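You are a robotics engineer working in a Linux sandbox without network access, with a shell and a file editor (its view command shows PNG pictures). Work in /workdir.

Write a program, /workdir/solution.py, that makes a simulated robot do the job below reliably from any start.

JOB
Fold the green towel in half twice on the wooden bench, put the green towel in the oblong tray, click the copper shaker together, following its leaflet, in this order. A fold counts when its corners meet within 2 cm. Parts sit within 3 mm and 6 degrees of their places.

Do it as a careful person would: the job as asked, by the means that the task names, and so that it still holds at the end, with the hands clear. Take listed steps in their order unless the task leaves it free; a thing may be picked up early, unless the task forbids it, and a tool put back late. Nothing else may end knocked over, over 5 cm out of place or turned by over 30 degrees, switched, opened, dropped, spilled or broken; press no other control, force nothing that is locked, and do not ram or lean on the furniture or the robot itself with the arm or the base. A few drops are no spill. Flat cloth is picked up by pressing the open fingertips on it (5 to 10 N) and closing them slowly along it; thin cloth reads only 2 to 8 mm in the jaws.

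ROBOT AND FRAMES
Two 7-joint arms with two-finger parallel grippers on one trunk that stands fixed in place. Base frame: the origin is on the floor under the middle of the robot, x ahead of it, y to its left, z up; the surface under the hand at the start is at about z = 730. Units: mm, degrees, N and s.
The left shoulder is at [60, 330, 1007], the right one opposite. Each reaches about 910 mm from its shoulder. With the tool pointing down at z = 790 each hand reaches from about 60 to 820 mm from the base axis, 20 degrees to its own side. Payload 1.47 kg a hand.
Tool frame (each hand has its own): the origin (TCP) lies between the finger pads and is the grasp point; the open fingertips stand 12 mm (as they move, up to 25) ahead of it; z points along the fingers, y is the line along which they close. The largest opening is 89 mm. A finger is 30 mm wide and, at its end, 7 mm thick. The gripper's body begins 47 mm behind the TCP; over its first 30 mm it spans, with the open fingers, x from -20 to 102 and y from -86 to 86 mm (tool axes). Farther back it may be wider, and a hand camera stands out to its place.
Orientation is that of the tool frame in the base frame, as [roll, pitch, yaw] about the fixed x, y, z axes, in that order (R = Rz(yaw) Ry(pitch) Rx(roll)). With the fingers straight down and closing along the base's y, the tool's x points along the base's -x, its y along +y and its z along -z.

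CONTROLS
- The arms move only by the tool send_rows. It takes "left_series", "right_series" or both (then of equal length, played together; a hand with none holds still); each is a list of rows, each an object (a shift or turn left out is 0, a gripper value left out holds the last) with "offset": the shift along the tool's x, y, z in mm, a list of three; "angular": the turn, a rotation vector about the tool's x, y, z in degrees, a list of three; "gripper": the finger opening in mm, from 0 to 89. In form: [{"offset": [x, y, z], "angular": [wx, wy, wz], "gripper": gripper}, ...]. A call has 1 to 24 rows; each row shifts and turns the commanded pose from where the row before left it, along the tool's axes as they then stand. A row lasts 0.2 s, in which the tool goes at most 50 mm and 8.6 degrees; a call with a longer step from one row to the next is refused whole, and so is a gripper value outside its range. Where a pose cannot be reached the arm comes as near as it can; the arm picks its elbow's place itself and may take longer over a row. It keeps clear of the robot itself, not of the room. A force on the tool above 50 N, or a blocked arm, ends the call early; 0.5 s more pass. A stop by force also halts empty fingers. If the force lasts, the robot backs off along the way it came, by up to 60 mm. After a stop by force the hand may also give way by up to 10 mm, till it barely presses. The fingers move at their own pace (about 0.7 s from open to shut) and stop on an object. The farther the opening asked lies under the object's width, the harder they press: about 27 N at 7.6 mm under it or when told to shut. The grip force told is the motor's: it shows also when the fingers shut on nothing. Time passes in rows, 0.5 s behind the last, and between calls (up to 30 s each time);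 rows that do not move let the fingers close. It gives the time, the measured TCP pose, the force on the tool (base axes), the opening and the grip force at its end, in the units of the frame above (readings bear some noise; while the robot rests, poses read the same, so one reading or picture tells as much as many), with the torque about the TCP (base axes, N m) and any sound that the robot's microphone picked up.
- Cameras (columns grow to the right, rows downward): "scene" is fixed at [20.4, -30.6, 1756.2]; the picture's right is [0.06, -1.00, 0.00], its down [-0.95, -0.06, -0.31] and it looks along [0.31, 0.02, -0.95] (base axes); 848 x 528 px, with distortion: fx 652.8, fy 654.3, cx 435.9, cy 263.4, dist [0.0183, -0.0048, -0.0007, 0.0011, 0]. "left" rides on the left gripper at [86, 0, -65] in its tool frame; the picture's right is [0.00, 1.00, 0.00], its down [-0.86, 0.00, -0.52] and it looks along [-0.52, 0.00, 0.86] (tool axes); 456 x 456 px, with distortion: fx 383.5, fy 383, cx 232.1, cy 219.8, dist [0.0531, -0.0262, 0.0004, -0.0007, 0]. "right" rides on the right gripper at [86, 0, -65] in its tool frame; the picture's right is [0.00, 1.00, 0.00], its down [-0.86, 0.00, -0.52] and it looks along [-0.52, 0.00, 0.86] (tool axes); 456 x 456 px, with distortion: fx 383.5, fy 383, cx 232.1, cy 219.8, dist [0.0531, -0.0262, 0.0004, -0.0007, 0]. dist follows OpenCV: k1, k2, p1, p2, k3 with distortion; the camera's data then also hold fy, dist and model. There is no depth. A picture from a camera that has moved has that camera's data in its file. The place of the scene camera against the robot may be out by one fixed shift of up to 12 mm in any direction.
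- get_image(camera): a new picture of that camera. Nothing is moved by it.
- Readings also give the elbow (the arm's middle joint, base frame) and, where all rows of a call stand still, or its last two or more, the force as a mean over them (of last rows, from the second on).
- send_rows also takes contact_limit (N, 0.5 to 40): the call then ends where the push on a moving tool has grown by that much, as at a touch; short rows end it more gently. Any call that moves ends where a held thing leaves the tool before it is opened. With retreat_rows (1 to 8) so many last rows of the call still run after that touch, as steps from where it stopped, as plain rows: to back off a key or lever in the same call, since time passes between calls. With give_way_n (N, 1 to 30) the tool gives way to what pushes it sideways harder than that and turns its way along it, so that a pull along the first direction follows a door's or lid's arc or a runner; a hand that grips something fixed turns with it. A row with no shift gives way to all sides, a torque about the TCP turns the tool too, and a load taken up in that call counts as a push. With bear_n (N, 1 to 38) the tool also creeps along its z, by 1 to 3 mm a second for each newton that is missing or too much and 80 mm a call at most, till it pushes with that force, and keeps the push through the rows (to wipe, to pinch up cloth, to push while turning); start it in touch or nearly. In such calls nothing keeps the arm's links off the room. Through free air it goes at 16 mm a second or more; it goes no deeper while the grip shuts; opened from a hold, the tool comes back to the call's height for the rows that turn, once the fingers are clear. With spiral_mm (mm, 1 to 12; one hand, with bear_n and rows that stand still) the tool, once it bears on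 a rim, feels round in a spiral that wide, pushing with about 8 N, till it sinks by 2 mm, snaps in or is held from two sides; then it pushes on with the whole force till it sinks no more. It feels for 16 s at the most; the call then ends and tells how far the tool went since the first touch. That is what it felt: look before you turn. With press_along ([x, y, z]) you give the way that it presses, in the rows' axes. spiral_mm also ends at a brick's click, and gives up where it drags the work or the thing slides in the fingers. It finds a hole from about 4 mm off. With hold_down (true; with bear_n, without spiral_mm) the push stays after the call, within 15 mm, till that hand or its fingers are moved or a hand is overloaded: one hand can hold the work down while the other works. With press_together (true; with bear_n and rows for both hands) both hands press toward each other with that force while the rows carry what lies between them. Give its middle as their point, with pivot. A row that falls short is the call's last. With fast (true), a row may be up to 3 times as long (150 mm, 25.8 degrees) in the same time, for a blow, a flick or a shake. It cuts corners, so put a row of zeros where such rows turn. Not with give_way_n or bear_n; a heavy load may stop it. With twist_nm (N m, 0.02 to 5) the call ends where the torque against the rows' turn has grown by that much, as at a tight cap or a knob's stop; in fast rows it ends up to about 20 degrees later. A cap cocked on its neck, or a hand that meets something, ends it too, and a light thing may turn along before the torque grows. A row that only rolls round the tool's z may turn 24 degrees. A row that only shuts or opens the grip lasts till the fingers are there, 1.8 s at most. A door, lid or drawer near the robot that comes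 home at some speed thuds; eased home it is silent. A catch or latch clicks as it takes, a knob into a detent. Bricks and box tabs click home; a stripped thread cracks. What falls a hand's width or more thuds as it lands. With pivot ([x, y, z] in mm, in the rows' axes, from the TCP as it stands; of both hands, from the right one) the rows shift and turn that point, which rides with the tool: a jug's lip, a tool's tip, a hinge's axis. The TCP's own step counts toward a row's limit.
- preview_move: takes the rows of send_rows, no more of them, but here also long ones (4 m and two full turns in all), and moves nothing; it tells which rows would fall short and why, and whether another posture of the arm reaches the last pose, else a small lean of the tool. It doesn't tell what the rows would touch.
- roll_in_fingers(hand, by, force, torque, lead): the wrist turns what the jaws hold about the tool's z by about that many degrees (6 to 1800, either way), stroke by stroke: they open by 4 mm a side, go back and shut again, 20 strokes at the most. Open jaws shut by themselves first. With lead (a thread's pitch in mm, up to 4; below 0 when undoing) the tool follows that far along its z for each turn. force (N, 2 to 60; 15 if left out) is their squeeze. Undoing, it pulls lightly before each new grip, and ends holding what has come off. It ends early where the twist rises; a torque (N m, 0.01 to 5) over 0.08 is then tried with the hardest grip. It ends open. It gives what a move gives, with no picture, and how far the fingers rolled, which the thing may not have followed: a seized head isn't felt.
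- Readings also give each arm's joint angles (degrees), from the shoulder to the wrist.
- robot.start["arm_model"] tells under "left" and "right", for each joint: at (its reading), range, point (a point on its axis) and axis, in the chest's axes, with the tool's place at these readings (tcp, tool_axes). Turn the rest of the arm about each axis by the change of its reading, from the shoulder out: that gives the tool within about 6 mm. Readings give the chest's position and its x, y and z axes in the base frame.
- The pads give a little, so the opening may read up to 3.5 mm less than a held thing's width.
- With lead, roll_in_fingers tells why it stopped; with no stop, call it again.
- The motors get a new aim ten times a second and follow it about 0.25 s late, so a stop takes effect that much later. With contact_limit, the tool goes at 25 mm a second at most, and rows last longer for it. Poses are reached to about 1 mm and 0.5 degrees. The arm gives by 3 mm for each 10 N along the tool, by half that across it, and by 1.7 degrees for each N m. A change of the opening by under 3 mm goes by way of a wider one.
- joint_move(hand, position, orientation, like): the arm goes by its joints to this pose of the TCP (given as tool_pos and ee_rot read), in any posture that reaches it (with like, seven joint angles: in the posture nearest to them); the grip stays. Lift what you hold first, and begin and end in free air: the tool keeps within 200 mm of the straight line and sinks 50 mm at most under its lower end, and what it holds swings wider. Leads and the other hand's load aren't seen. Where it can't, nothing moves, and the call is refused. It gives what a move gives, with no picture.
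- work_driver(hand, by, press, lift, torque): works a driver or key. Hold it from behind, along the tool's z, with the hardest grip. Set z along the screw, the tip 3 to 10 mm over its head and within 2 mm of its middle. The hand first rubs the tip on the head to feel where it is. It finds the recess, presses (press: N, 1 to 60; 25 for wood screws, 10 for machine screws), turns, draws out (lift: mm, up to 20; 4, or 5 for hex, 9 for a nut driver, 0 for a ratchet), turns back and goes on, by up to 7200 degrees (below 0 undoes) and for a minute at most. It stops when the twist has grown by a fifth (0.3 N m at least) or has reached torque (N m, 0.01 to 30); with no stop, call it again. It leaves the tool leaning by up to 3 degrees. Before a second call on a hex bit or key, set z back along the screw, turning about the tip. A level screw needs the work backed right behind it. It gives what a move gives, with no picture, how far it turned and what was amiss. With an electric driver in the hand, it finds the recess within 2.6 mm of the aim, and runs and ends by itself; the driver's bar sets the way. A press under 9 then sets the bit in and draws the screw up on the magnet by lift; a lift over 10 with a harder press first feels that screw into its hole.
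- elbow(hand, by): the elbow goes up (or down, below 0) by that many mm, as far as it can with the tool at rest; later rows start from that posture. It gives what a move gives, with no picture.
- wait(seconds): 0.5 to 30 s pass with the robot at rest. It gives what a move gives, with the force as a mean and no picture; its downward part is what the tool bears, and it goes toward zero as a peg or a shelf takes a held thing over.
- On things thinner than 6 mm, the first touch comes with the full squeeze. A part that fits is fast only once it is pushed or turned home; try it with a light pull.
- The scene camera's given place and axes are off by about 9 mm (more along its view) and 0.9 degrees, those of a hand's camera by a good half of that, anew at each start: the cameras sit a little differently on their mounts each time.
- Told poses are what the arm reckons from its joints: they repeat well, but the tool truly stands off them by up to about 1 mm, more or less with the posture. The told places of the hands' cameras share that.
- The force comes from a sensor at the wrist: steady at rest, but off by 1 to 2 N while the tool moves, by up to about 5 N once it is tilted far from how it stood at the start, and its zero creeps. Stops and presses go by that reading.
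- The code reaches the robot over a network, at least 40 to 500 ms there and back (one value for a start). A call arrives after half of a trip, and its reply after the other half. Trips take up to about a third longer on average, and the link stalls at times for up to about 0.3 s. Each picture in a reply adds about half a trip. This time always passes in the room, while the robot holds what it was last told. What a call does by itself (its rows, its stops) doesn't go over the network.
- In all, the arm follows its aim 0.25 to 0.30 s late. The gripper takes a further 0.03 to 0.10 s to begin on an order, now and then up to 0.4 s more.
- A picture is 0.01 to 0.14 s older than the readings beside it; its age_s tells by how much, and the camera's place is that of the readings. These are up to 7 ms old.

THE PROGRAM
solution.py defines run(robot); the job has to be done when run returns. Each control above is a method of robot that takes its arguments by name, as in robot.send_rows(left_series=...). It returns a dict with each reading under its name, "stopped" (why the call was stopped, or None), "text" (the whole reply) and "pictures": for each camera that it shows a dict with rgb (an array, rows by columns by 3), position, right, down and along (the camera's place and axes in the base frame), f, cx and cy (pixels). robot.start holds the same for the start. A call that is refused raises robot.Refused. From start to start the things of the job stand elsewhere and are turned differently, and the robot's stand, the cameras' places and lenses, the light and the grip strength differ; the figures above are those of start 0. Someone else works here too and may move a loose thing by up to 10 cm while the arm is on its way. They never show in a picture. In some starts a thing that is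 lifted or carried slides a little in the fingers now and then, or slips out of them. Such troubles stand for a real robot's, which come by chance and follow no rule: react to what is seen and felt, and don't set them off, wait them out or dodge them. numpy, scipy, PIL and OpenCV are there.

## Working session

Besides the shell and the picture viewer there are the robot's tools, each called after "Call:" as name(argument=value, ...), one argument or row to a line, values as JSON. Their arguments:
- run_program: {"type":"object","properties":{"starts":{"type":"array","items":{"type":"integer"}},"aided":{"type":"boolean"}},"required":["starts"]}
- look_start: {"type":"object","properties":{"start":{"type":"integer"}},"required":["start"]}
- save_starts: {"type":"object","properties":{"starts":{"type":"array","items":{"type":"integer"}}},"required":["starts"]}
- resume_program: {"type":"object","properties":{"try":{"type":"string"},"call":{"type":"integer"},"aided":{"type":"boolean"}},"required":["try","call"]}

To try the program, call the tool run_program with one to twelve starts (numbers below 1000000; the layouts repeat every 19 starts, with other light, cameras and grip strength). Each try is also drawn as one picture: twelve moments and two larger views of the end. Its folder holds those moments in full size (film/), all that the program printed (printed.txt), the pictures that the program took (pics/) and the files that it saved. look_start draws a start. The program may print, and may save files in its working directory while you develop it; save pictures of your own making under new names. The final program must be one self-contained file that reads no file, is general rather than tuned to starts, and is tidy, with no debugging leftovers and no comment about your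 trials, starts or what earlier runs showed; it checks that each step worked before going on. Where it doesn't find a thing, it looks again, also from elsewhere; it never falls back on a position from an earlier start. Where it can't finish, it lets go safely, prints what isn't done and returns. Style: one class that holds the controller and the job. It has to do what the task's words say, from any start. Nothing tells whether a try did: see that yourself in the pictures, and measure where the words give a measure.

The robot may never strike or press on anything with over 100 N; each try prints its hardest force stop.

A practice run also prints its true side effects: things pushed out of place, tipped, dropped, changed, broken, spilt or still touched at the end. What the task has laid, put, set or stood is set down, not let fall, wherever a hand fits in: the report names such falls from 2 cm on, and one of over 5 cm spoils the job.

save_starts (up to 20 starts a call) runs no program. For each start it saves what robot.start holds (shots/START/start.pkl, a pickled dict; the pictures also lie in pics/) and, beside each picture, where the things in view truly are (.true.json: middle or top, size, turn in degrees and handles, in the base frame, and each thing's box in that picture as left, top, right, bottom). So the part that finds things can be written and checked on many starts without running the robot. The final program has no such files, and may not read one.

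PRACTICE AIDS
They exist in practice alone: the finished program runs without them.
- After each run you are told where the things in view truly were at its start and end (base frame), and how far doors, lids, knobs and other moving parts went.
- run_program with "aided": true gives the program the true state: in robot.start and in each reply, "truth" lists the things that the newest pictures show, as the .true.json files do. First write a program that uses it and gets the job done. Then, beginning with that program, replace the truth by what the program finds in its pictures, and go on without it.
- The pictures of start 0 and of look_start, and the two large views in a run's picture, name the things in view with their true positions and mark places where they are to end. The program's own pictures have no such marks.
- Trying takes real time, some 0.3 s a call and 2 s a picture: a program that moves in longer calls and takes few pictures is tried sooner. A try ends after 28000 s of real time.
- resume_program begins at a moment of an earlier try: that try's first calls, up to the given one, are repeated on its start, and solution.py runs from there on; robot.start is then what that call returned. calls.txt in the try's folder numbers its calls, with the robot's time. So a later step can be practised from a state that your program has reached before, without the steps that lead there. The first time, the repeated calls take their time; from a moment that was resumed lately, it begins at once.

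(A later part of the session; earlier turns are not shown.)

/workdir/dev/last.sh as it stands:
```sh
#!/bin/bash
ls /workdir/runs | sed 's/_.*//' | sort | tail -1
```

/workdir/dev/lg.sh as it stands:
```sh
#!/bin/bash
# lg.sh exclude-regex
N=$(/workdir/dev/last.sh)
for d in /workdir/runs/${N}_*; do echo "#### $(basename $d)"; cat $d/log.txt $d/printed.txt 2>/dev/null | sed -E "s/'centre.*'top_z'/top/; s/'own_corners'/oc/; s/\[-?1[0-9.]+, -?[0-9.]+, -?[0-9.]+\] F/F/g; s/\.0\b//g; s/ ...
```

Call:
run_program(
  starts=[14,1,2,5,9,4],
  aided=true,
)

```text
start 14: the program ran to its end; ended at 136 s after 72 calls; force stops 0; side effects: none; picture: runs/008_start14/film.png
truly, at the start (base frame, mm): green towel middle [457.0, 92.0, 731.0], its own corners [[616.0, 305.0, 731.0], [316.0, 311.0, 731.0], [305.0, -112.0, 731.0], [604.0, -117.0, 732.0]], 100% lying open; wooden bench top [549.0, -201.0, 730.0], turned 90.0 degrees; tray top [491.0, 415.0, 734.0], turned -89.0 degrees; shaker boot middle [418.0, -222.0, 739.0], turned -20.0 degrees; shaker tin middle [519.0, -294.0, 774.0], turned 166.0 degrees; strainer middle [425.0, -321.0, 737.0], turned 69.0 degrees; shaker dome middle [523.0, -195.0, 751.0], turned -98.0 degrees; shaker cap middle [303.0, -345.0, 739.0], turned -48.0 degrees; blue box inner wall middle [428.0, -401.0, 731.0], turned to 0.0 degrees (shut 90.0, open 0.0); blue box wall top middle [428.0, -428.0, 731.0], turned to -0.0 degrees (shut 90.0, open 0.0); blue box front wall middle [428.0, -455.0, 731.0], turned to -0.0 degrees (shut 90.0, open 0.0); blue box right front ear middle [313.0, -454.0, 731.0], turned to -0.0 degrees (shut 90.0, open 0.0); blue box left front ear middle [544.0, -454.0, 731.0], turned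 to -0.0 degrees (shut 90.0, open 0.0); brandy middle [612.0, -380.0, 739.0], turned -90.0 degrees
truly, at the end (base frame, mm): green towel middle [483.0, 428.0, 743.0], its own corners [[576.0, 486.0, 746.0], [548.0, 461.0, 735.0], [601.0, 480.0, 755.0], [588.0, 468.0, 743.0]], 26% lying open; tray top [496.0, 435.0, 734.0], turned -95.0 degrees; shaker boot middle [418.0, -222.0, 739.0], turned -20.0 degrees; shaker tin middle [519.0, -294.0, 774.0], turned 166.0 degrees; strainer middle [425.0, -321.0, 737.0], turned 69.0 degrees; shaker dome middle [523.0, -195.0, 751.0], turned -98.0 degrees; shaker cap middle [303.0, -345.0, 739.0], turned -48.0 degrees; oblong tray middle [496.0, 435.0, 740.0], turned -95.0 degrees; green shot cup middle [490.0, 630.0, 758.0], turned 90.0 degrees; ring handle middle [405.0, 630.0, 760.0], turned 90.0 degrees; blue box right front ear middle [313.0, -454.0, 731.0], turned to -0.0 degrees (shut 90.0, open 0.0); blue shot cup middle [490.0, 705.0, 758.0], turned 90.0 degrees; blue box right side middle [313.0, -566.0, 731.0], turned to 0.0 degrees (shut 90.0, open 0.0); blue box front wall middle [428.0, -455.0, 731.0], turned to -0.0 degrees (shut 90.0, open 0.0); blue box wall top middle [428.0, -428.0, 731.0], turned to -0.0 degrees (shut 90.0, open 0.0); blue box inner wall middle [428.0, -401.0, 731.0], turned to 0.0 degrees (shut 90.0, open 0.0)
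truly, parts that move: blue box inner wall turns from 90 (shut) to 0 (open) degrees: 0 at the start, 0 to 0 on the way, 0 at the end; blue box wall top turns from 90 (shut) to 0 (open) degrees: -0 at the start, -0 to -0 on the way, -0 at the end; blue box front wall turns from 90 (shut) to 0 (open) degrees: -0 at the start, -0 to -0 on the way, -0 at the end; blue box right front ear turns from 90 (shut) to 0 (open) degrees: -0 at the start, -0 to -0 on the way, -0 at the end; blue box left front ear turns from 90 (shut) to 0 (open) degrees: -0 at the start, -0 to -0 on the way, -0 at the end; blue box right side turns from 90 (shut) to 0 (open) degrees: 0 at the start, 0 to 0 on the way, 0 at the end; blue box left side turns from 90 (shut) to 0 (open) degrees: 0 at the start, 0 to 0 on the way, 0 at the end

start 1: the program ran to its end; ended at 132 s after 72 calls; force stops 0; side effects: none; picture: runs/008_start1/film.png
truly, at the start (base frame, mm): green towel middle [537.0, 39.0, 731.0], its own corners [[690.0, 255.0, 731.0], [390.0, 253.0, 731.0], [390.0, -170.0, 731.0], [690.0, -166.0, 732.0]], 100% lying open; wooden bench top [649.0, -251.0, 730.0], turned 90.0 degrees; tray top [541.0, 354.0, 734.0], turned -89.0 degrees; shaker boot middle [499.0, -354.0, 739.0], turned -81.0 degrees; shaker tin middle [654.0, -279.0, 774.0], turned 81.0 degrees; strainer middle [495.0, -266.0, 737.0], turned -4.0 degrees; shaker dome middle [405.0, -267.0, 751.0], turned -80.0 degrees; shaker cap middle [381.0, -362.0, 739.0], turned -176.0 degrees; blue box inner wall middle [528.0, -451.0, 731.0], turned to 0.0 degrees (shut 90.0, open 0.0); blue box wall top middle [528.0, -478.0, 731.0], turned to -0.0 degrees (shut 90.0, open 0.0); blue box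 front wall middle [528.0, -505.0, 731.0], turned to -0.0 degrees (shut 90.0, open 0.0); blue box right front ear middle [413.0, -504.0, 731.0], turned to -0.0 degrees (shut 90.0, open 0.0); brandy middle [712.0, -429.0, 739.0], turned -90.0 degrees; blue box left front ear middle [644.0, -504.0, 731.0], turned to -0.0 degrees (shut 90.0, open 0.0); oblong tray middle [541.0, 354.0, 740.0], turned -89.0 degrees; curacao middle [712.0, -534.0, 739.0], turned -90.0 degrees
truly, at the end (base frame, mm): green towel middle [571.0, 347.0, 755.0], its own corners [[587.0, 214.0, 731.0], [607.0, 386.0, 735.0], [605.0, 425.0, 744.0], [643.0, 346.0, 735.0]], 25% lying open; tray top [544.0, 375.0, 734.0], turned -95.0 degrees; shaker boot middle [499.0, -354.0, 739.0], turned -81.0 degrees; shaker tin middle [654.0, -279.0, 774.0], turned 81.0 degrees; strainer middle [495.0, -266.0, 737.0], turned -4.0 degrees; shaker dome middle [405.0, -267.0, 751.0], turned -80.0 degrees; shaker cap middle [381.0, -362.0, 739.0], turned -176.0 degrees; oblong tray middle [544.0, 375.0, 740.0], turned -95.0 degrees; ring handle middle [505.0, 580.0, 760.0], turned 90.0 degrees; green shot cup middle [590.0, 580.0, 758.0], turned 90.0 degrees; yellow shot cup middle [670.0, 580.0, 758.0], turned 90.0 degrees; blue shot cup middle [590.0, 655.0, 758.0], turned 90.0 degrees; cover ring middle [505.0, 655.0, 736.0], turned 90.0 degrees; red shot cup middle [670.0, 655.0, 758.0], turned 90.0 degrees; blue box right side middle [413.0, -616.0, 731.0], turned to 0.0 degrees (shut 90.0, open 0.0); blue box inner wall middle [528.0, -451.0, 731.0], turned to 0.0 degrees (shut 90.0, open 0.0)
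truly, parts that move: blue box inner wall turns from 90 (shut) to 0 (open) degrees: 0 at the start, 0 to 0 on the way, 0 at the end; blue box wall top turns from 90 (shut) to 0 (open) degrees: -0 at the start, -0 to -0 on the way, -0 at the end; blue box front wall turns from 90 (shut) to 0 (open) degrees: -0 at the start, -0 to -0 on the way, -0 at the end; blue box right front ear turns from 90 (shut) to 0 (open) degrees: -0 at the start, -0 to -0 on the way, -0 at the end; blue box left front ear turns from 90 (shut) to 0 (open) degrees: -0 at the start, -0 to -0 on the way, -0 at the end; blue box right side turns from 90 (shut) to 0 (open) degrees: 0 at the start, 0 to 0 on the way, 0 at the end

start 2: the program ran to its end; ended at 133 s after 72 calls; force stops 0; side effects: none; picture: runs/008_start2/film.png
truly, at the start (base frame, mm): green towel middle [505.0, 29.0, 731.0], its own corners [[663.0, 244.0, 731.0], [362.0, 247.0, 731.0], [354.0, -176.0, 731.0], [654.0, -179.0, 732.0]], 100% lying open; wooden bench top [599.0, -251.0, 730.0], turned 90.0 degrees; shaker boot middle [463.0, -249.0, 739.0], turned -140.0 degrees; shaker tin middle [456.0, -364.0, 774.0], turned 99.0 degrees; strainer middle [349.0, -268.0, 737.0], turned 23.0 degrees; shaker dome middle [591.0, -318.0, 751.0], turned -44.0 degrees; shaker cap middle [616.0, -224.0, 739.0], turned 118.0 degrees; blue box inner wall middle [478.0, -451.0, 731.0], turned to 0.0 degrees (shut 90.0, open 0.0); blue box wall top middle [478.0, -478.0, 731.0], turned to -0.0 degrees (shut 90.0, open 0.0); blue box right front ear middle [363.0, -504.0, 731.0], turned to -0.0 degrees (shut 90.0, open 0.0); blue box front wall middle [478.0, -505.0, 731.0], turned to -0.0 degrees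 (shut 90.0, open 0.0); blue box left front ear middle [594.0, -504.0, 731.0], turned to -0.0 degrees (shut 90.0, open 0.0); blue box right side middle [363.0, -616.0, 731.0], turned to 0.0 degrees (shut 90.0, open 0.0); brandy middle [662.0, -429.0, 739.0], turned -90.0 degrees; blue box middle [478.0, -616.0, 731.0], turned -180.0 degrees
truly, at the end (base frame, mm): green towel middle [526.0, 338.0, 756.0], its own corners [[494.0, 216.0, 744.0], [543.0, 387.0, 735.0], [567.0, 445.0, 749.0], [601.0, 287.0, 735.0]], 28% lying open; wooden bench top [599.0, -251.0, 730.0], turned 90.0 degrees; tray top [500.0, 375.0, 734.0], turned -94.0 degrees; shaker boot middle [463.0, -249.0, 739.0], turned -140.0 degrees; shaker tin middle [456.0, -364.0, 774.0], turned 99.0 degrees; strainer middle [349.0, -268.0, 737.0], turned 23.0 degrees; shaker dome middle [591.0, -318.0, 751.0], turned -44.0 degrees; shaker cap middle [616.0, -224.0, 739.0], turned 118.0 degrees; oblong tray middle [500.0, 375.0, 740.0], turned -94.0 degrees; ring handle middle [455.0, 580.0, 760.0], turned 90.0 degrees; green shot cup middle [540.0, 580.0, 758.0], turned 90.0 degrees; blue box right front ear middle [363.0, -504.0, 731.0], turned to -0.0 degrees (shut 90.0, open 0.0); cover ring middle [455.0, 655.0, 736.0], turned 90.0 degrees; blue box right side middle [363.0, -616.0, 731.0], turned to 0.0 degrees (shut 90.0, open 0.0); red shot cup middle [620.0, 655.0, 758.0], turned 90.0 degrees; blue box wall top middle [478.0, -478.0, 731.0], turned to -0.0 degrees (shut 90.0, open 0.0)
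truly, parts that move: blue box inner wall turns from 90 (shut) to 0 (open) degrees: 0 at the start, 0 to 0 on the way, 0 at the end; blue box wall top turns from 90 (shut) to 0 (open) degrees: -0 at the start, -0 to -0 on the way, -0 at the end; blue box right front ear turns from 90 (shut) to 0 (open) degrees: -0 at the start, -0 to -0 on the way, -0 at the end; blue box front wall turns from 90 (shut) to 0 (open) degrees: -0 at the start, -0 to -0 on the way, -0 at the end; blue box left front ear turns from 90 (shut) to 0 (open) degrees: -0 at the start, -0 to -0 on the way, -0 at the end; blue box right side turns from 90 (shut) to 0 (open) degrees: 0 at the start, 0 to 0 on the way, 0 at the end; blue box back wall turns from 90 (shut) to 0 (open) degrees: -0 at the start, -0 to -0 on the way, -0 at the end

start 5: the program ran to its end; ended at 145 s after 72 calls; force stops 0; side effects: none; picture: runs/008_start5/film.png
truly, at the start (base frame, mm): green towel middle [517.0, 37.0, 731.0], its own corners [[670.0, 255.0, 731.0], [370.0, 252.0, 731.0], [370.0, -171.0, 731.0], [670.0, -168.0, 732.0]], 100% lying open; wooden bench top [599.0, -251.0, 730.0], turned 90.0 degrees; tray top [504.0, 363.0, 734.0], turned -89.0 degrees; shaker boot middle [503.0, -258.0, 739.0], turned 57.0 degrees; shaker tin middle [540.0, -371.0, 774.0], turned 102.0 degrees; strainer middle [405.0, -259.0, 737.0], turned -152.0 degrees; shaker dome middle [603.0, -280.0, 751.0], turned 75.0 degrees; shaker cap middle [369.0, -358.0, 739.0], turned -136.0 degrees; blue box inner wall middle [478.0, -451.0, 731.0], turned to 0.0 degrees (shut 90.0, open 0.0); blue box wall top middle [478.0, -478.0, 731.0], turned to -0.0 degrees (shut 90.0, open 0.0); blue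 box right front ear middle [363.0, -504.0, 731.0], turned to -0.0 degrees (shut 90.0, open 0.0); blue box front wall middle [478.0, -505.0, 731.0], turned to -0.0 degrees (shut 90.0, open 0.0); blue box left front ear middle [594.0, -504.0, 731.0], turned to -0.0 degrees (shut 90.0, open 0.0); blue box right side middle [363.0, -616.0, 731.0], turned to 0.0 degrees (shut 90.0, open 0.0); blue box middle [478.0, -616.0, 731.0], turned -180.0 degrees; brandy middle [662.0, -429.0, 739.0], turned -90.0 degrees
truly, at the end (base frame, mm): green towel middle [504.0, 375.0, 743.0], its own corners [[588.0, 450.0, 739.0], [565.0, 435.0, 735.0], [603.0, 441.0, 747.0], [604.0, 436.0, 738.0]], 24% lying open; wooden bench top [599.0, -251.0, 730.0], turned 90.0 degrees; tray top [507.0, 376.0, 734.0], turned -93.0 degrees; shaker boot middle [503.0, -258.0, 739.0], turned 57.0 degrees; shaker tin middle [540.0, -371.0, 774.0], turned 102.0 degrees; strainer middle [405.0, -259.0, 737.0], turned -152.0 degrees; shaker dome middle [603.0, -280.0, 751.0], turned 75.0 degrees; shaker cap middle [369.0, -358.0, 739.0], turned -136.0 degrees; oblong tray middle [507.0, 376.0, 740.0], turned -93.0 degrees; green shot cup middle [540.0, 580.0, 758.0], turned 90.0 degrees; ring handle middle [455.0, 580.0, 760.0], turned 90.0 degrees; yellow shot cup middle [620.0, 580.0, 758.0], turned 90.0 degrees; blue box right front ear middle [363.0, -504.0, 731.0], turned to -0.0 degrees (shut 90.0, open 0.0); blue shot cup middle [540.0, 655.0, 758.0], turned 90.0 degrees; cover ring middle [455.0, 655.0, 736.0], turned 90.0 degrees; blue box right side middle [363.0, -616.0, 731.0], turned to 0.0 degrees (shut 90.0, open 0.0)
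truly, parts that move: blue box inner wall turns from 90 (shut) to 0 (open) degrees: 0 at the start, 0 to 0 on the way, 0 at the end; blue box wall top turns from 90 (shut) to 0 (open) degrees: -0 at the start, -0 to -0 on the way, -0 at the end; blue box right front ear turns from 90 (shut) to 0 (open) degrees: -0 at the start, -0 to -0 on the way, -0 at the end; blue box front wall turns from 90 (shut) to 0 (open) degrees: -0 at the start, -0 to -0 on the way, -0 at the end; blue box left front ear turns from 90 (shut) to 0 (open) degrees: -0 at the start, -0 to -0 on the way, -0 at the end; blue box right side turns from 90 (shut) to 0 (open) degrees: 0 at the start, 0 to 0 on the way, 0 at the end

start 9: the program ran to its end; ended at 121 s after 72 calls; force stops 0; side effects: none; picture: runs/008_start9/film.png
truly, at the start (base frame, mm): green towel middle [534.0, 84.0, 731.0], its own corners [[697.0, 295.0, 731.0], [397.0, 305.0, 731.0], [378.0, -117.0, 731.0], [678.0, -127.0, 732.0]], 100% lying open; wooden bench top [649.0, -201.0, 730.0], turned 90.0 degrees; tray top [559.0, 409.0, 734.0], turned -90.0 degrees; shaker boot middle [574.0, -214.0, 739.0], turned 88.0 degrees; shaker tin middle [545.0, -310.0, 774.0], turned -145.0 degrees; strainer middle [430.0, -239.0, 737.0], turned 93.0 degrees; shaker dome middle [692.0, -240.0, 751.0], turned 143.0 degrees; shaker cap middle [414.0, -318.0, 739.0], turned 138.0 degrees; blue box inner wall middle [528.0, -401.0, 731.0], turned to 0.0 degrees (shut 90.0, open 0.0); blue box wall top middle [528.0, -428.0, 731.0], turned to -0.0 degrees (shut 90.0, open 0.0); blue box right front ear middle [413.0, -454.0, 731.0], turned to -0.0 degrees (shut 90.0, open 0.0); blue box front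 wall middle [528.0, -455.0, 731.0], turned to -0.0 degrees (shut 90.0, open 0.0); blue box left front ear middle [644.0, -454.0, 731.0], turned to -0.0 degrees (shut 90.0, open 0.0); brandy middle [712.0, -379.0, 739.0], turned -90.0 degrees; blue box right side middle [413.0, -566.0, 731.0], turned to 0.0 degrees (shut 90.0, open 0.0); blue box middle [528.0, -566.0, 731.0], turned -180.0 degrees
truly, at the end (base frame, mm): green towel middle [553.0, 425.0, 745.0], its own corners [[615.0, 506.0, 735.0], [621.0, 493.0, 735.0], [642.0, 494.0, 741.0], [644.0, 491.0, 735.0]], 24% lying open; wooden bench top [649.0, -201.0, 730.0], turned 90.0 degrees; tray top [563.0, 422.0, 734.0], turned -94.0 degrees; shaker boot middle [574.0, -214.0, 739.0], turned 88.0 degrees; shaker tin middle [545.0, -310.0, 774.0], turned -145.0 degrees; strainer middle [430.0, -239.0, 737.0], turned 93.0 degrees; shaker dome middle [692.0, -240.0, 751.0], turned 143.0 degrees; shaker cap middle [414.0, -318.0, 739.0], turned 138.0 degrees; oblong tray middle [563.0, 422.0, 740.0], turned -94.0 degrees; green shot cup middle [590.0, 630.0, 758.0], turned 90.0 degrees; ring handle middle [505.0, 630.0, 760.0], turned 90.0 degrees; blue box right front ear middle [413.0, -454.0, 731.0], turned to -0.0 degrees (shut 90.0, open 0.0); blue box right side middle [413.0, -566.0, 731.0], turned to 0.0 degrees (shut 90.0, open 0.0); cover ring middle [505.0, 705.0, 736.0], turned 90.0 degrees; red shot cup middle [670.0, 705.0, 758.0], turned 90.0 degrees; blue box front wall middle [528.0, -455.0, 731.0], turned to -0.0 degrees (shut 90.0, open 0.0)
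truly, parts that move: blue box inner wall turns from 90 (shut) to 0 (open) degrees: 0 at the start, 0 to 0 on the way, 0 at the end; blue box wall top turns from 90 (shut) to 0 (open) degrees: -0 at the start, -0 to -0 on the way, -0 at the end; blue box right front ear turns from 90 (shut) to 0 (open) degrees: -0 at the start, -0 to -0 on the way, -0 at the end; blue box front wall turns from 90 (shut) to 0 (open) degrees: -0 at the start, -0 to -0 on the way, -0 at the end; blue box left front ear turns from 90 (shut) to 0 (open) degrees: -0 at the start, -0 to -0 on the way, -0 at the end; blue box right side turns from 90 (shut) to 0 (open) degrees: 0 at the start, 0 to 0 on the way, 0 at the end; blue box right back ear turns from 90 (shut) to 0 (open) degrees: 0 at the start, 0 to 0 on the way, 0 at the end; blue box back wall turns from 90 (shut) to 0 (open) degrees: -0 at the start, -0 to -0 on the way, -0 at the end

start 4: the program ran to its end; ended at 133 s after 72 calls; force stops 0; side effects: none; picture: runs/008_start4/film.png
truly, at the start (base frame, mm): green towel middle [455.0, 29.0, 731.0], its own corners [[613.0, 244.0, 731.0], [312.0, 247.0, 731.0], [304.0, -176.0, 731.0], [604.0, -179.0, 732.0]], 100% lying open; wooden bench top [549.0, -251.0, 730.0], turned 90.0 degrees; shaker boot middle [462.0, -243.0, 739.0], turned 174.0 degrees; shaker tin middle [525.0, -385.0, 774.0], turned 73.0 degrees; strainer middle [342.0, -294.0, 737.0], turned 156.0 degrees; shaker dome middle [570.0, -266.0, 751.0], turned 119.0 degrees; shaker cap middle [361.0, -215.0, 739.0], turned -96.0 degrees; shaker leaflet middle [737.0, -161.0, 863.0], turned -89.0 degrees; blue box inner wall middle [428.0, -451.0, 731.0], turned to 0.0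 degrees (shut 90.0, open 0.0); blue box wall top middle [428.0, -478.0, 731.0], turned to -0.0 degrees (shut 90.0, open 0.0); blue box front wall middle [428.0, -505.0, 731.0], turned to -0.0 degrees (shut 90.0, open 0.0); blue box left front ear middle [544.0, -504.0, 731.0], turned to -0.0 degrees (shut 90.0, open 0.0); brandy middle [612.0, -430.0, 739.0], turned -90.0 degrees; curacao middle [612.0, -535.0, 739.0], turned -90.0 degrees; blue box right front ear middle [313.0, -504.0, 731.0], turned to -0.0 degrees (shut 90.0, open 0.0); blue box middle [428.0, -616.0, 731.0], turned -180.0 degrees
truly, at the end (base frame, mm): green towel middle [424.0, 374.0, 745.0], its own corners [[516.0, 441.0, 760.0], [492.0, 439.0, 735.0], [537.0, 424.0, 743.0], [508.0, 411.0, 735.0]], 26% lying open; wooden bench top [549.0, -251.0, 730.0], turned 90.0 degrees; tray top [430.0, 376.0, 734.0], turned -95.0 degrees; shaker boot middle [462.0, -243.0, 739.0], turned 174.0 degrees; shaker tin middle [525.0, -385.0, 774.0], turned 73.0 degrees; strainer middle [342.0, -294.0, 737.0], turned 156.0 degrees; shaker dome middle [570.0, -266.0, 751.0], turned 119.0 degrees; shaker cap middle [361.0, -216.0, 739.0], turned -96.0 degrees; oblong tray middle [430.0, 376.0, 740.0], turned -95.0 degrees; ring handle middle [405.0, 580.0, 760.0], turned 90.0 degrees; yellow shot cup middle [570.0, 580.0, 758.0], turned 90.0 degrees; blue box right front ear middle [313.0, -504.0, 731.0], turned to -0.0 degrees (shut 90.0, open 0.0); blue box wall top middle [428.0, -478.0, 731.0], turned to -0.0 degrees (shut 90.0, open 0.0); blue box inner wall middle [428.0, -451.0, 731.0], turned to 0.0 degrees (shut 90.0, open 0.0); blue box front wall middle [428.0, -505.0, 731.0], turned to -0.0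 degrees (shut 90.0, open 0.0); blue box right side middle [313.0, -616.0, 731.0], turned to 0.0 degrees (shut 90.0, open 0.0)
truly, parts that move: blue box inner wall turns from 90 (shut) to 0 (open) degrees: 0 at the start, 0 to 0 on the way, 0 at the end; blue box wall top turns from 90 (shut) to 0 (open) degrees: -0 at the start, -0 to -0 on the way, -0 at the end; blue box front wall turns from 90 (shut) to 0 (open) degrees: -0 at the start, -0 to -0 on the way, -0 at the end; blue box left front ear turns from 90 (shut) to 0 (open) degrees: -0 at the start, -0 to -0 on the way, -0 at the end; blue box right front ear turns from 90 (shut) to 0 (open) degrees: -0 at the start, -0 to -0 on the way, -0 at the end; blue box left side turns from 90 (shut) to 0 (open) degrees: 0 at the start, 0 to 0 on the way, 0 at the end; blue box right side turns from 90 (shut) to 0 (open) degrees: 0 at the start, 0 to 0 on the way, 0 at the end; blue box back wall turns from 90 (shut) to 0 (open) degrees: -0 at the start, -0 to -0 on the way, -0 at the end
```

```bash
cd /workdir; dev/lg.sh | sed -E 's/ J\[[^]]*\]//g; s/ F\[[^]]*\]//g' | grep -E '!!|REFUS|####|Error|FOLD|TRAY|\[pinch|D1' | cut -c1-170
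```

```text
#### 008_start1
1 {'D1': 36,'in1': 60,'zw1': 7,'r1': 42,'D2': 40,'in2': 40,'r2': 42,'zw2': 12,'D3': 42}
#21 [pinch]  t=49 l [658.5,190.7,756.1] [-90,0,0] w2.9 g12.7 | r [658.4,-105.7,756.2] [90,0,-1] w2.9 g9.9
  towel FOLD1 {top: 747,oc: [[375,243,739],[383,245,731],[398,-171,731],[395,-167,734]],'lies_open': 0.52}
#36 [pinch]  t=79.3 l [436.4,-133.3,757.1] [3,0,0] w6.7 g9.4
  towel FOLD2 {top: 750,oc: [[376,245,732],[384,246,731],[372,243,746],[372,252,743]],'lies_open': 0.28}
#59 [pinch]  t=110.3 l [459.1,86.1,758.2] [3,-1,0] w9.1 g27.4
  towel TRAY {top: 799,oc: [[587,214,731],[607,386,735],[605,425,744],[643,346,735]],'lies_open': 0.25}
#### 008_start14
14 {'D1': 36,'in1': 30,'zw1': 7,'r1': 42,'D2': 40,'in2': 55,'r2': 42,'zw2': 12,'D3': 42}
#21 [pinch]  t=48.4 l [583.8,273.1,755.5] [-92,0,0] w2.5 g27.8 | r [572.8,-84.3,755.8] [88,0,0] w2.8 g13.2
  towel FOLD1 {top: 747,oc: [[298,304,743],[301,306,731],[307,-111,731],[314,-109,743]],'lies_open': 0.52}
#36 [pinch]  t=79.7 l [363.8,-72.8,756.4] [2,0,0] w5.9 g10.3
  towel FOLD2 {top: 765,oc: [[295,303,739],[301,305,731],[301,304,744],[326,322,736]],'lies_open': 0.27}
#59 [pinch]  t=112.6 l [374,143.5,757.7] [0,0,-1] w4.3 g6.1
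  towel TRAY {top: 769,oc: [[576,486,746],[548,461,735],[601,480,755],[588,468,743]],'lies_open': 0.26}
#### 008_start2
2 {'D1': 36,'in1': 45,'zw1': 7,'r1': 42,'D2': 36,'in2': 70,'r2': 42,'zw2': 12,'D3': 42}
#21 [pinch]  t=48.8 l [630.8,195.1,755.7] [-92,0,0] w3.2 g5.9 | r [622.8,-132.7,755.6] [89,0,-1] w2.8 g6.8
  towel FOLD1 {top: 748,oc: [[349,239,742],[355,241,731],[359,-176,731],[359,-174,738]],'lies_open': 0.52}
#36 [pinch]  t=79.8 l [428.4,-149.1,756.3] [1,0,0] w2.8 g4.3
  towel FOLD2 {top: 770,oc: [[347,242,733],[355,244,731],[413,64,744],[363,271,731]],'lies_open': 0.29}
#59 [pinch]  t=111 l [414.9,64,758.6] [-1,-1,0] w5.2 g3.3
  towel TRAY {top: 798,oc: [[494,216,744],[543,387,735],[567,445,749],[601,287,735]],'lies_open': 0.28}
#### 008_start4
4 {'D1': 36,'in1': 20,'zw1': 7,'r1': 42,'D2': 33,'in2': 55,'r2': 42,'zw2': 12,'D3': 33}
#21 [pinch]  t=49 l [581.2,221.7,756.3] [-91,0,0] w2.9 g11.6 | r [571.6,-157.8,755.7] [89,0,0] w2.9 g8.4
  towel FOLD1 {top: 745,oc: [[323,246,744],[318,246,731],[300,-176,731],[307,-172,744]],'lies_open': 0.54}
#36 [pinch]  t=79.2 l [353.5,-148.5,756.5] [-3,0,0] w5.6 g17.6
  towel FOLD2 {top: 758,oc: [[321,242,743],[317,242,731],[326,243,758],[346,252,736]],'lies_open': 0.27}
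#59 [pinch]  t=110.1 l [375.8,68.7,758.4] [-6,0,0] w7.5 g18.6
  towel TRAY {top: 767,oc: [[516,441,760],[492,439,735],[537,424,743],[508,411,735]],'lies_open': 0.26}
#### 008_start5
5 {'D1': 36,'in1': 30,'zw1': 5,'r1': 42,'D2': 40,'in2': 25,'r2': 42,'zw2': 12,'D3': 55}
#21 [pinch]  t=52.8 l [640.1,223.4,756.1] [-90,0,0] w2.7 g17.7 | r [639.9,-137,756.1] [91,0,0] w2.7 g19.1
  towel FOLD1 {top: 747,oc: [[362,244,745],[370,249,731],[376,-171,731],[379,-170,742]],'lies_open': 0.51}
#36 [pinch]  t=85.3 l [400.3,-137.9,757.3] [2,0,0] w3.7 g27.6
  towel FOLD2 {top: 760,oc: [[356,243,734],[372,247,731],[359,237,751],[365,245,750]],'lies_open': 0.26}
#59 [pinch]  t=121.5 l [434.1,93.2,758.5] [-1,0,0] w6.1 g6.8
  towel TRAY {top: 764,oc: [[588,450,739],[565,435,735],[603,441,747],[604,436,738]],'lies_open': 0.24}
#### 008_start9
9 {'D1': 36,'in1': 80,'zw1': 7,'r1': 42,'D2': 50,'in2': 55,'r2': 42,'zw2': 12,'D3': 42}
#21 [pinch]  t=46.5 l [660.8,210.9,756.7] [-93,0,0] w3.6 g3.3 | r [645.2,-45.9,756] [87,0,0] w3.2 g6.4
  towel FOLD1 {top: 747,oc: [[375,295,737],[389,300,731],[382,-118,731],[375,-113,731]],'lies_open': 0.52}
#36 [pinch]  t=73.5 l [432.2,-74.6,757.4] [0,0,0] w7.6 g14.3
  towel FOLD2 {top: 765,oc: [[376,294,731],[389,299,731],[372,290,749],[365,317,731]],'lies_open': 0.28}
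#59 [pinch]  t=101.1 l [455.7,141,758.9] [7,-1,0] w3.6 g22.5
  towel TRAY {top: 771,oc: [[615,506,735],[621,493,735],[642,494,741],[644,491,735]],'lies_open': 0.24}
```

```bash
cd /workdir; ls; ls dev runs; cat dev/core0.py
```

```text
dev
my
pics
runs
shots
solution.py
start0
dev:
core0.py
devmix.py
e1.py
e2.py
e3.py
e4.py
e5.py
e6.py
ids.py
ids_gen.py
last.sh
lg.sh
lib0.py
mont.py
off.py
t1.py
t2.py
vis0.py

runs:
002_start14
003_start1
003_start14
005_start1
005_start14
005_start2
005_start5
006_start0
006_start10
006_start11
006_start12
007_start11
007_start16
007_start2
007_start4
007_start5
007_start9
008_start1
008_start14
008_start2
008_start4
008_start5
008_start9
import cv2
import numpy as np
from scipy.optimize import least_squares
from scipy.spatial.transform import Rotation

HANDS = ("left", "right")
BENCH_Z = 730.0
UP = np.array([0.0, 0.0, 1.0])

def wrap(angle):
    return (angle + 180.0) % 360.0 - 180.0

def bearing(v):
    return float(np.degrees(np.arctan2(v[1], v[0])))

def direction(angle):
    return np.array([np.cos(np.radians(angle)), np.sin(np.radians(angle))])

def unit(v):
    return np.asarray(v, float) / np.linalg.norm(v)

def pose(xy, z, heading, tilt=(0.0, 0.0)):
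    return np.array([xy[0], xy[1], z, heading, tilt[0], tilt[1]], float)

def lean(toward, angle):
    d = direction(toward)
    return np.array([d[1], -d[0]]) * angle

def axes(p):
    upright = Rotation.from_euler("xz", [180.0, p[3]], degrees=True)
    return (Rotation.from_rotvec([p[4], p[5], 0.0], degrees=True) * upright).as_matrix()

class Core:
    def __init__(self, robot):
        self.robot = robot
        self.state = robot.start
        self.arm_model = robot.start["arm_model"]
        self.chest = np.array(robot.start["chest position"], float)
        self.mount = {}
        self.shoulder = {"left": np.array([60., 330.]), "right": np.array([60., -330.])}

    def call(self, control, **arguments):
        reply = getattr(self.robot, control)(**arguments)
        if "left_tool_pos" in reply:
            self.state = reply
        return reply

    def azimuth(self, hand, xy):
        return bearing(np.asarray(xy[:2]) - self.shoulder[hand])

    def unwound(self, hand, p):
        p = np.array(p, float)
        out = self.azimuth(hand, p)
        p[3] = out + wrap(p[3] - out)
        return p

    def where(self, hand):
        turn = Rotation.from_euler("xyz", self.state[hand + "_ee_rot"], degrees=True)
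        tilt = Rotation.align_vectors([turn.as_matrix()[:, 2]], [-UP])[0]
        x, y, z = self.state[hand + "_tool_pos"]
        heading = bearing((tilt.inv() * turn).as_matrix()[:, 0])
        return self.unwound(hand, pose((x, y), z, heading, tilt.as_rotvec(degrees=True)))

    def move(self, paths, step=45.0, turn=8.0, **options):
        """paths: hand -> list of (pose, opening)"""
        at = {hand: self.where(hand) for hand in paths}
        rows = {hand: [] for hand in paths}
        for points in zip(*paths.values()):
            goal = {hand: self.unwound(hand, p) for hand, (p, _) in zip(paths, points)}
            count = max(1, *(int(np.ceil(max(np.linalg.norm((goal[h] - at[h])[:3]) / step,
                                             np.linalg.norm((goal[h] - at[h])[3:]) * 1.15 / turn))) for h in paths))
            for hand, (_, opening) in zip(paths, points):
                way = np.linspace(at[hand], goal[hand], count + 1)
                for a, b in zip(way, way[1:]):
                    frame = axes(a)
                    row = {"offset": (frame.T @ (b - a)[:3]).tolist(),
                           "angular": Rotation.from_matrix(frame.T @ axes(b)).as_rotvec(degrees=True).tolist()}
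                    if opening is not None:
                        row["gripper"] = float(opening)
                    rows[hand].append(row)
            at = goal
        for first in range(0, len(rows[hand]), 24):
            reply = self.call("send_rows", **{h + "_series": r[first:first + 24] for h, r in rows.items()}, **options)
            if reply["stopped"] or "out of reach" in reply["text"]:
                return False
        return True

    def posture(self, hand, p):
        """Joint angles that reach the pose with the elbow up, and by how much they miss it."""
        model = self.arm_model[hand]
        p = self.unwound(hand, p)
        out, wanted = self.azimuth(hand, p), axes(p)
        sign = np.sign(model["axis"][0][2])

        def miss(angles):
            tcp, frame = np.array(model["tcp"], float), np.array(model["tool_axes"], float).T
            for k in reversed(range(7)):
                turn = Rotation.from_rotvec(unit(model["axis"][k]) * (angles[k] - model["at"][k]), degrees=True).as_matrix()
                tcp, frame = model["point"][k] + turn @ (tcp - model["point"][k]), turn @ frame
            return np.r_[self.chest + tcp - p[:3], 200 * (frame - wanted).ravel(), 0.05 * angles[2]]

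        low, high = np.array(model["range"]).T
        guess = np.clip([sign * out, 0.0, 0.0, 100.0, 0.0, 70.0, -sign * (p[3] - out)], low + 1, high - 1)
        fit = least_squares(miss, guess, bounds=(low, high), max_nfev=30)
        return fit.x, float(np.linalg.norm(fit.fun[:-1]))

    def swing(self, hand, p):
        self.call("joint_move", hand=hand, position=p[:3].tolist(), like=self.posture(hand, p)[0].tolist(),
                  orientation=Rotation.from_matrix(axes(p)).as_euler("xyz", degrees=True).tolist())

    def look(self, camera):
        return View(self.call("get_image", camera=camera)["pictures"][camera], self.mount.get(camera))

    def view_pose(self, target, height, heading, slant=0.0):
        """camera `height` above the target, its axis `slant` degrees off the vertical"""
        p = pose((0, 0), 0, heading, lean(heading, 31.2 - slant))
        frame = axes(p)
        along = frame @ [-0.518, 0.0, 0.855]
        p[:3] = np.array([target[0], target[1], BENCH_Z]) + along * height / along[2] - frame @ [86.0, 0.0, -65.0]
        return p
```

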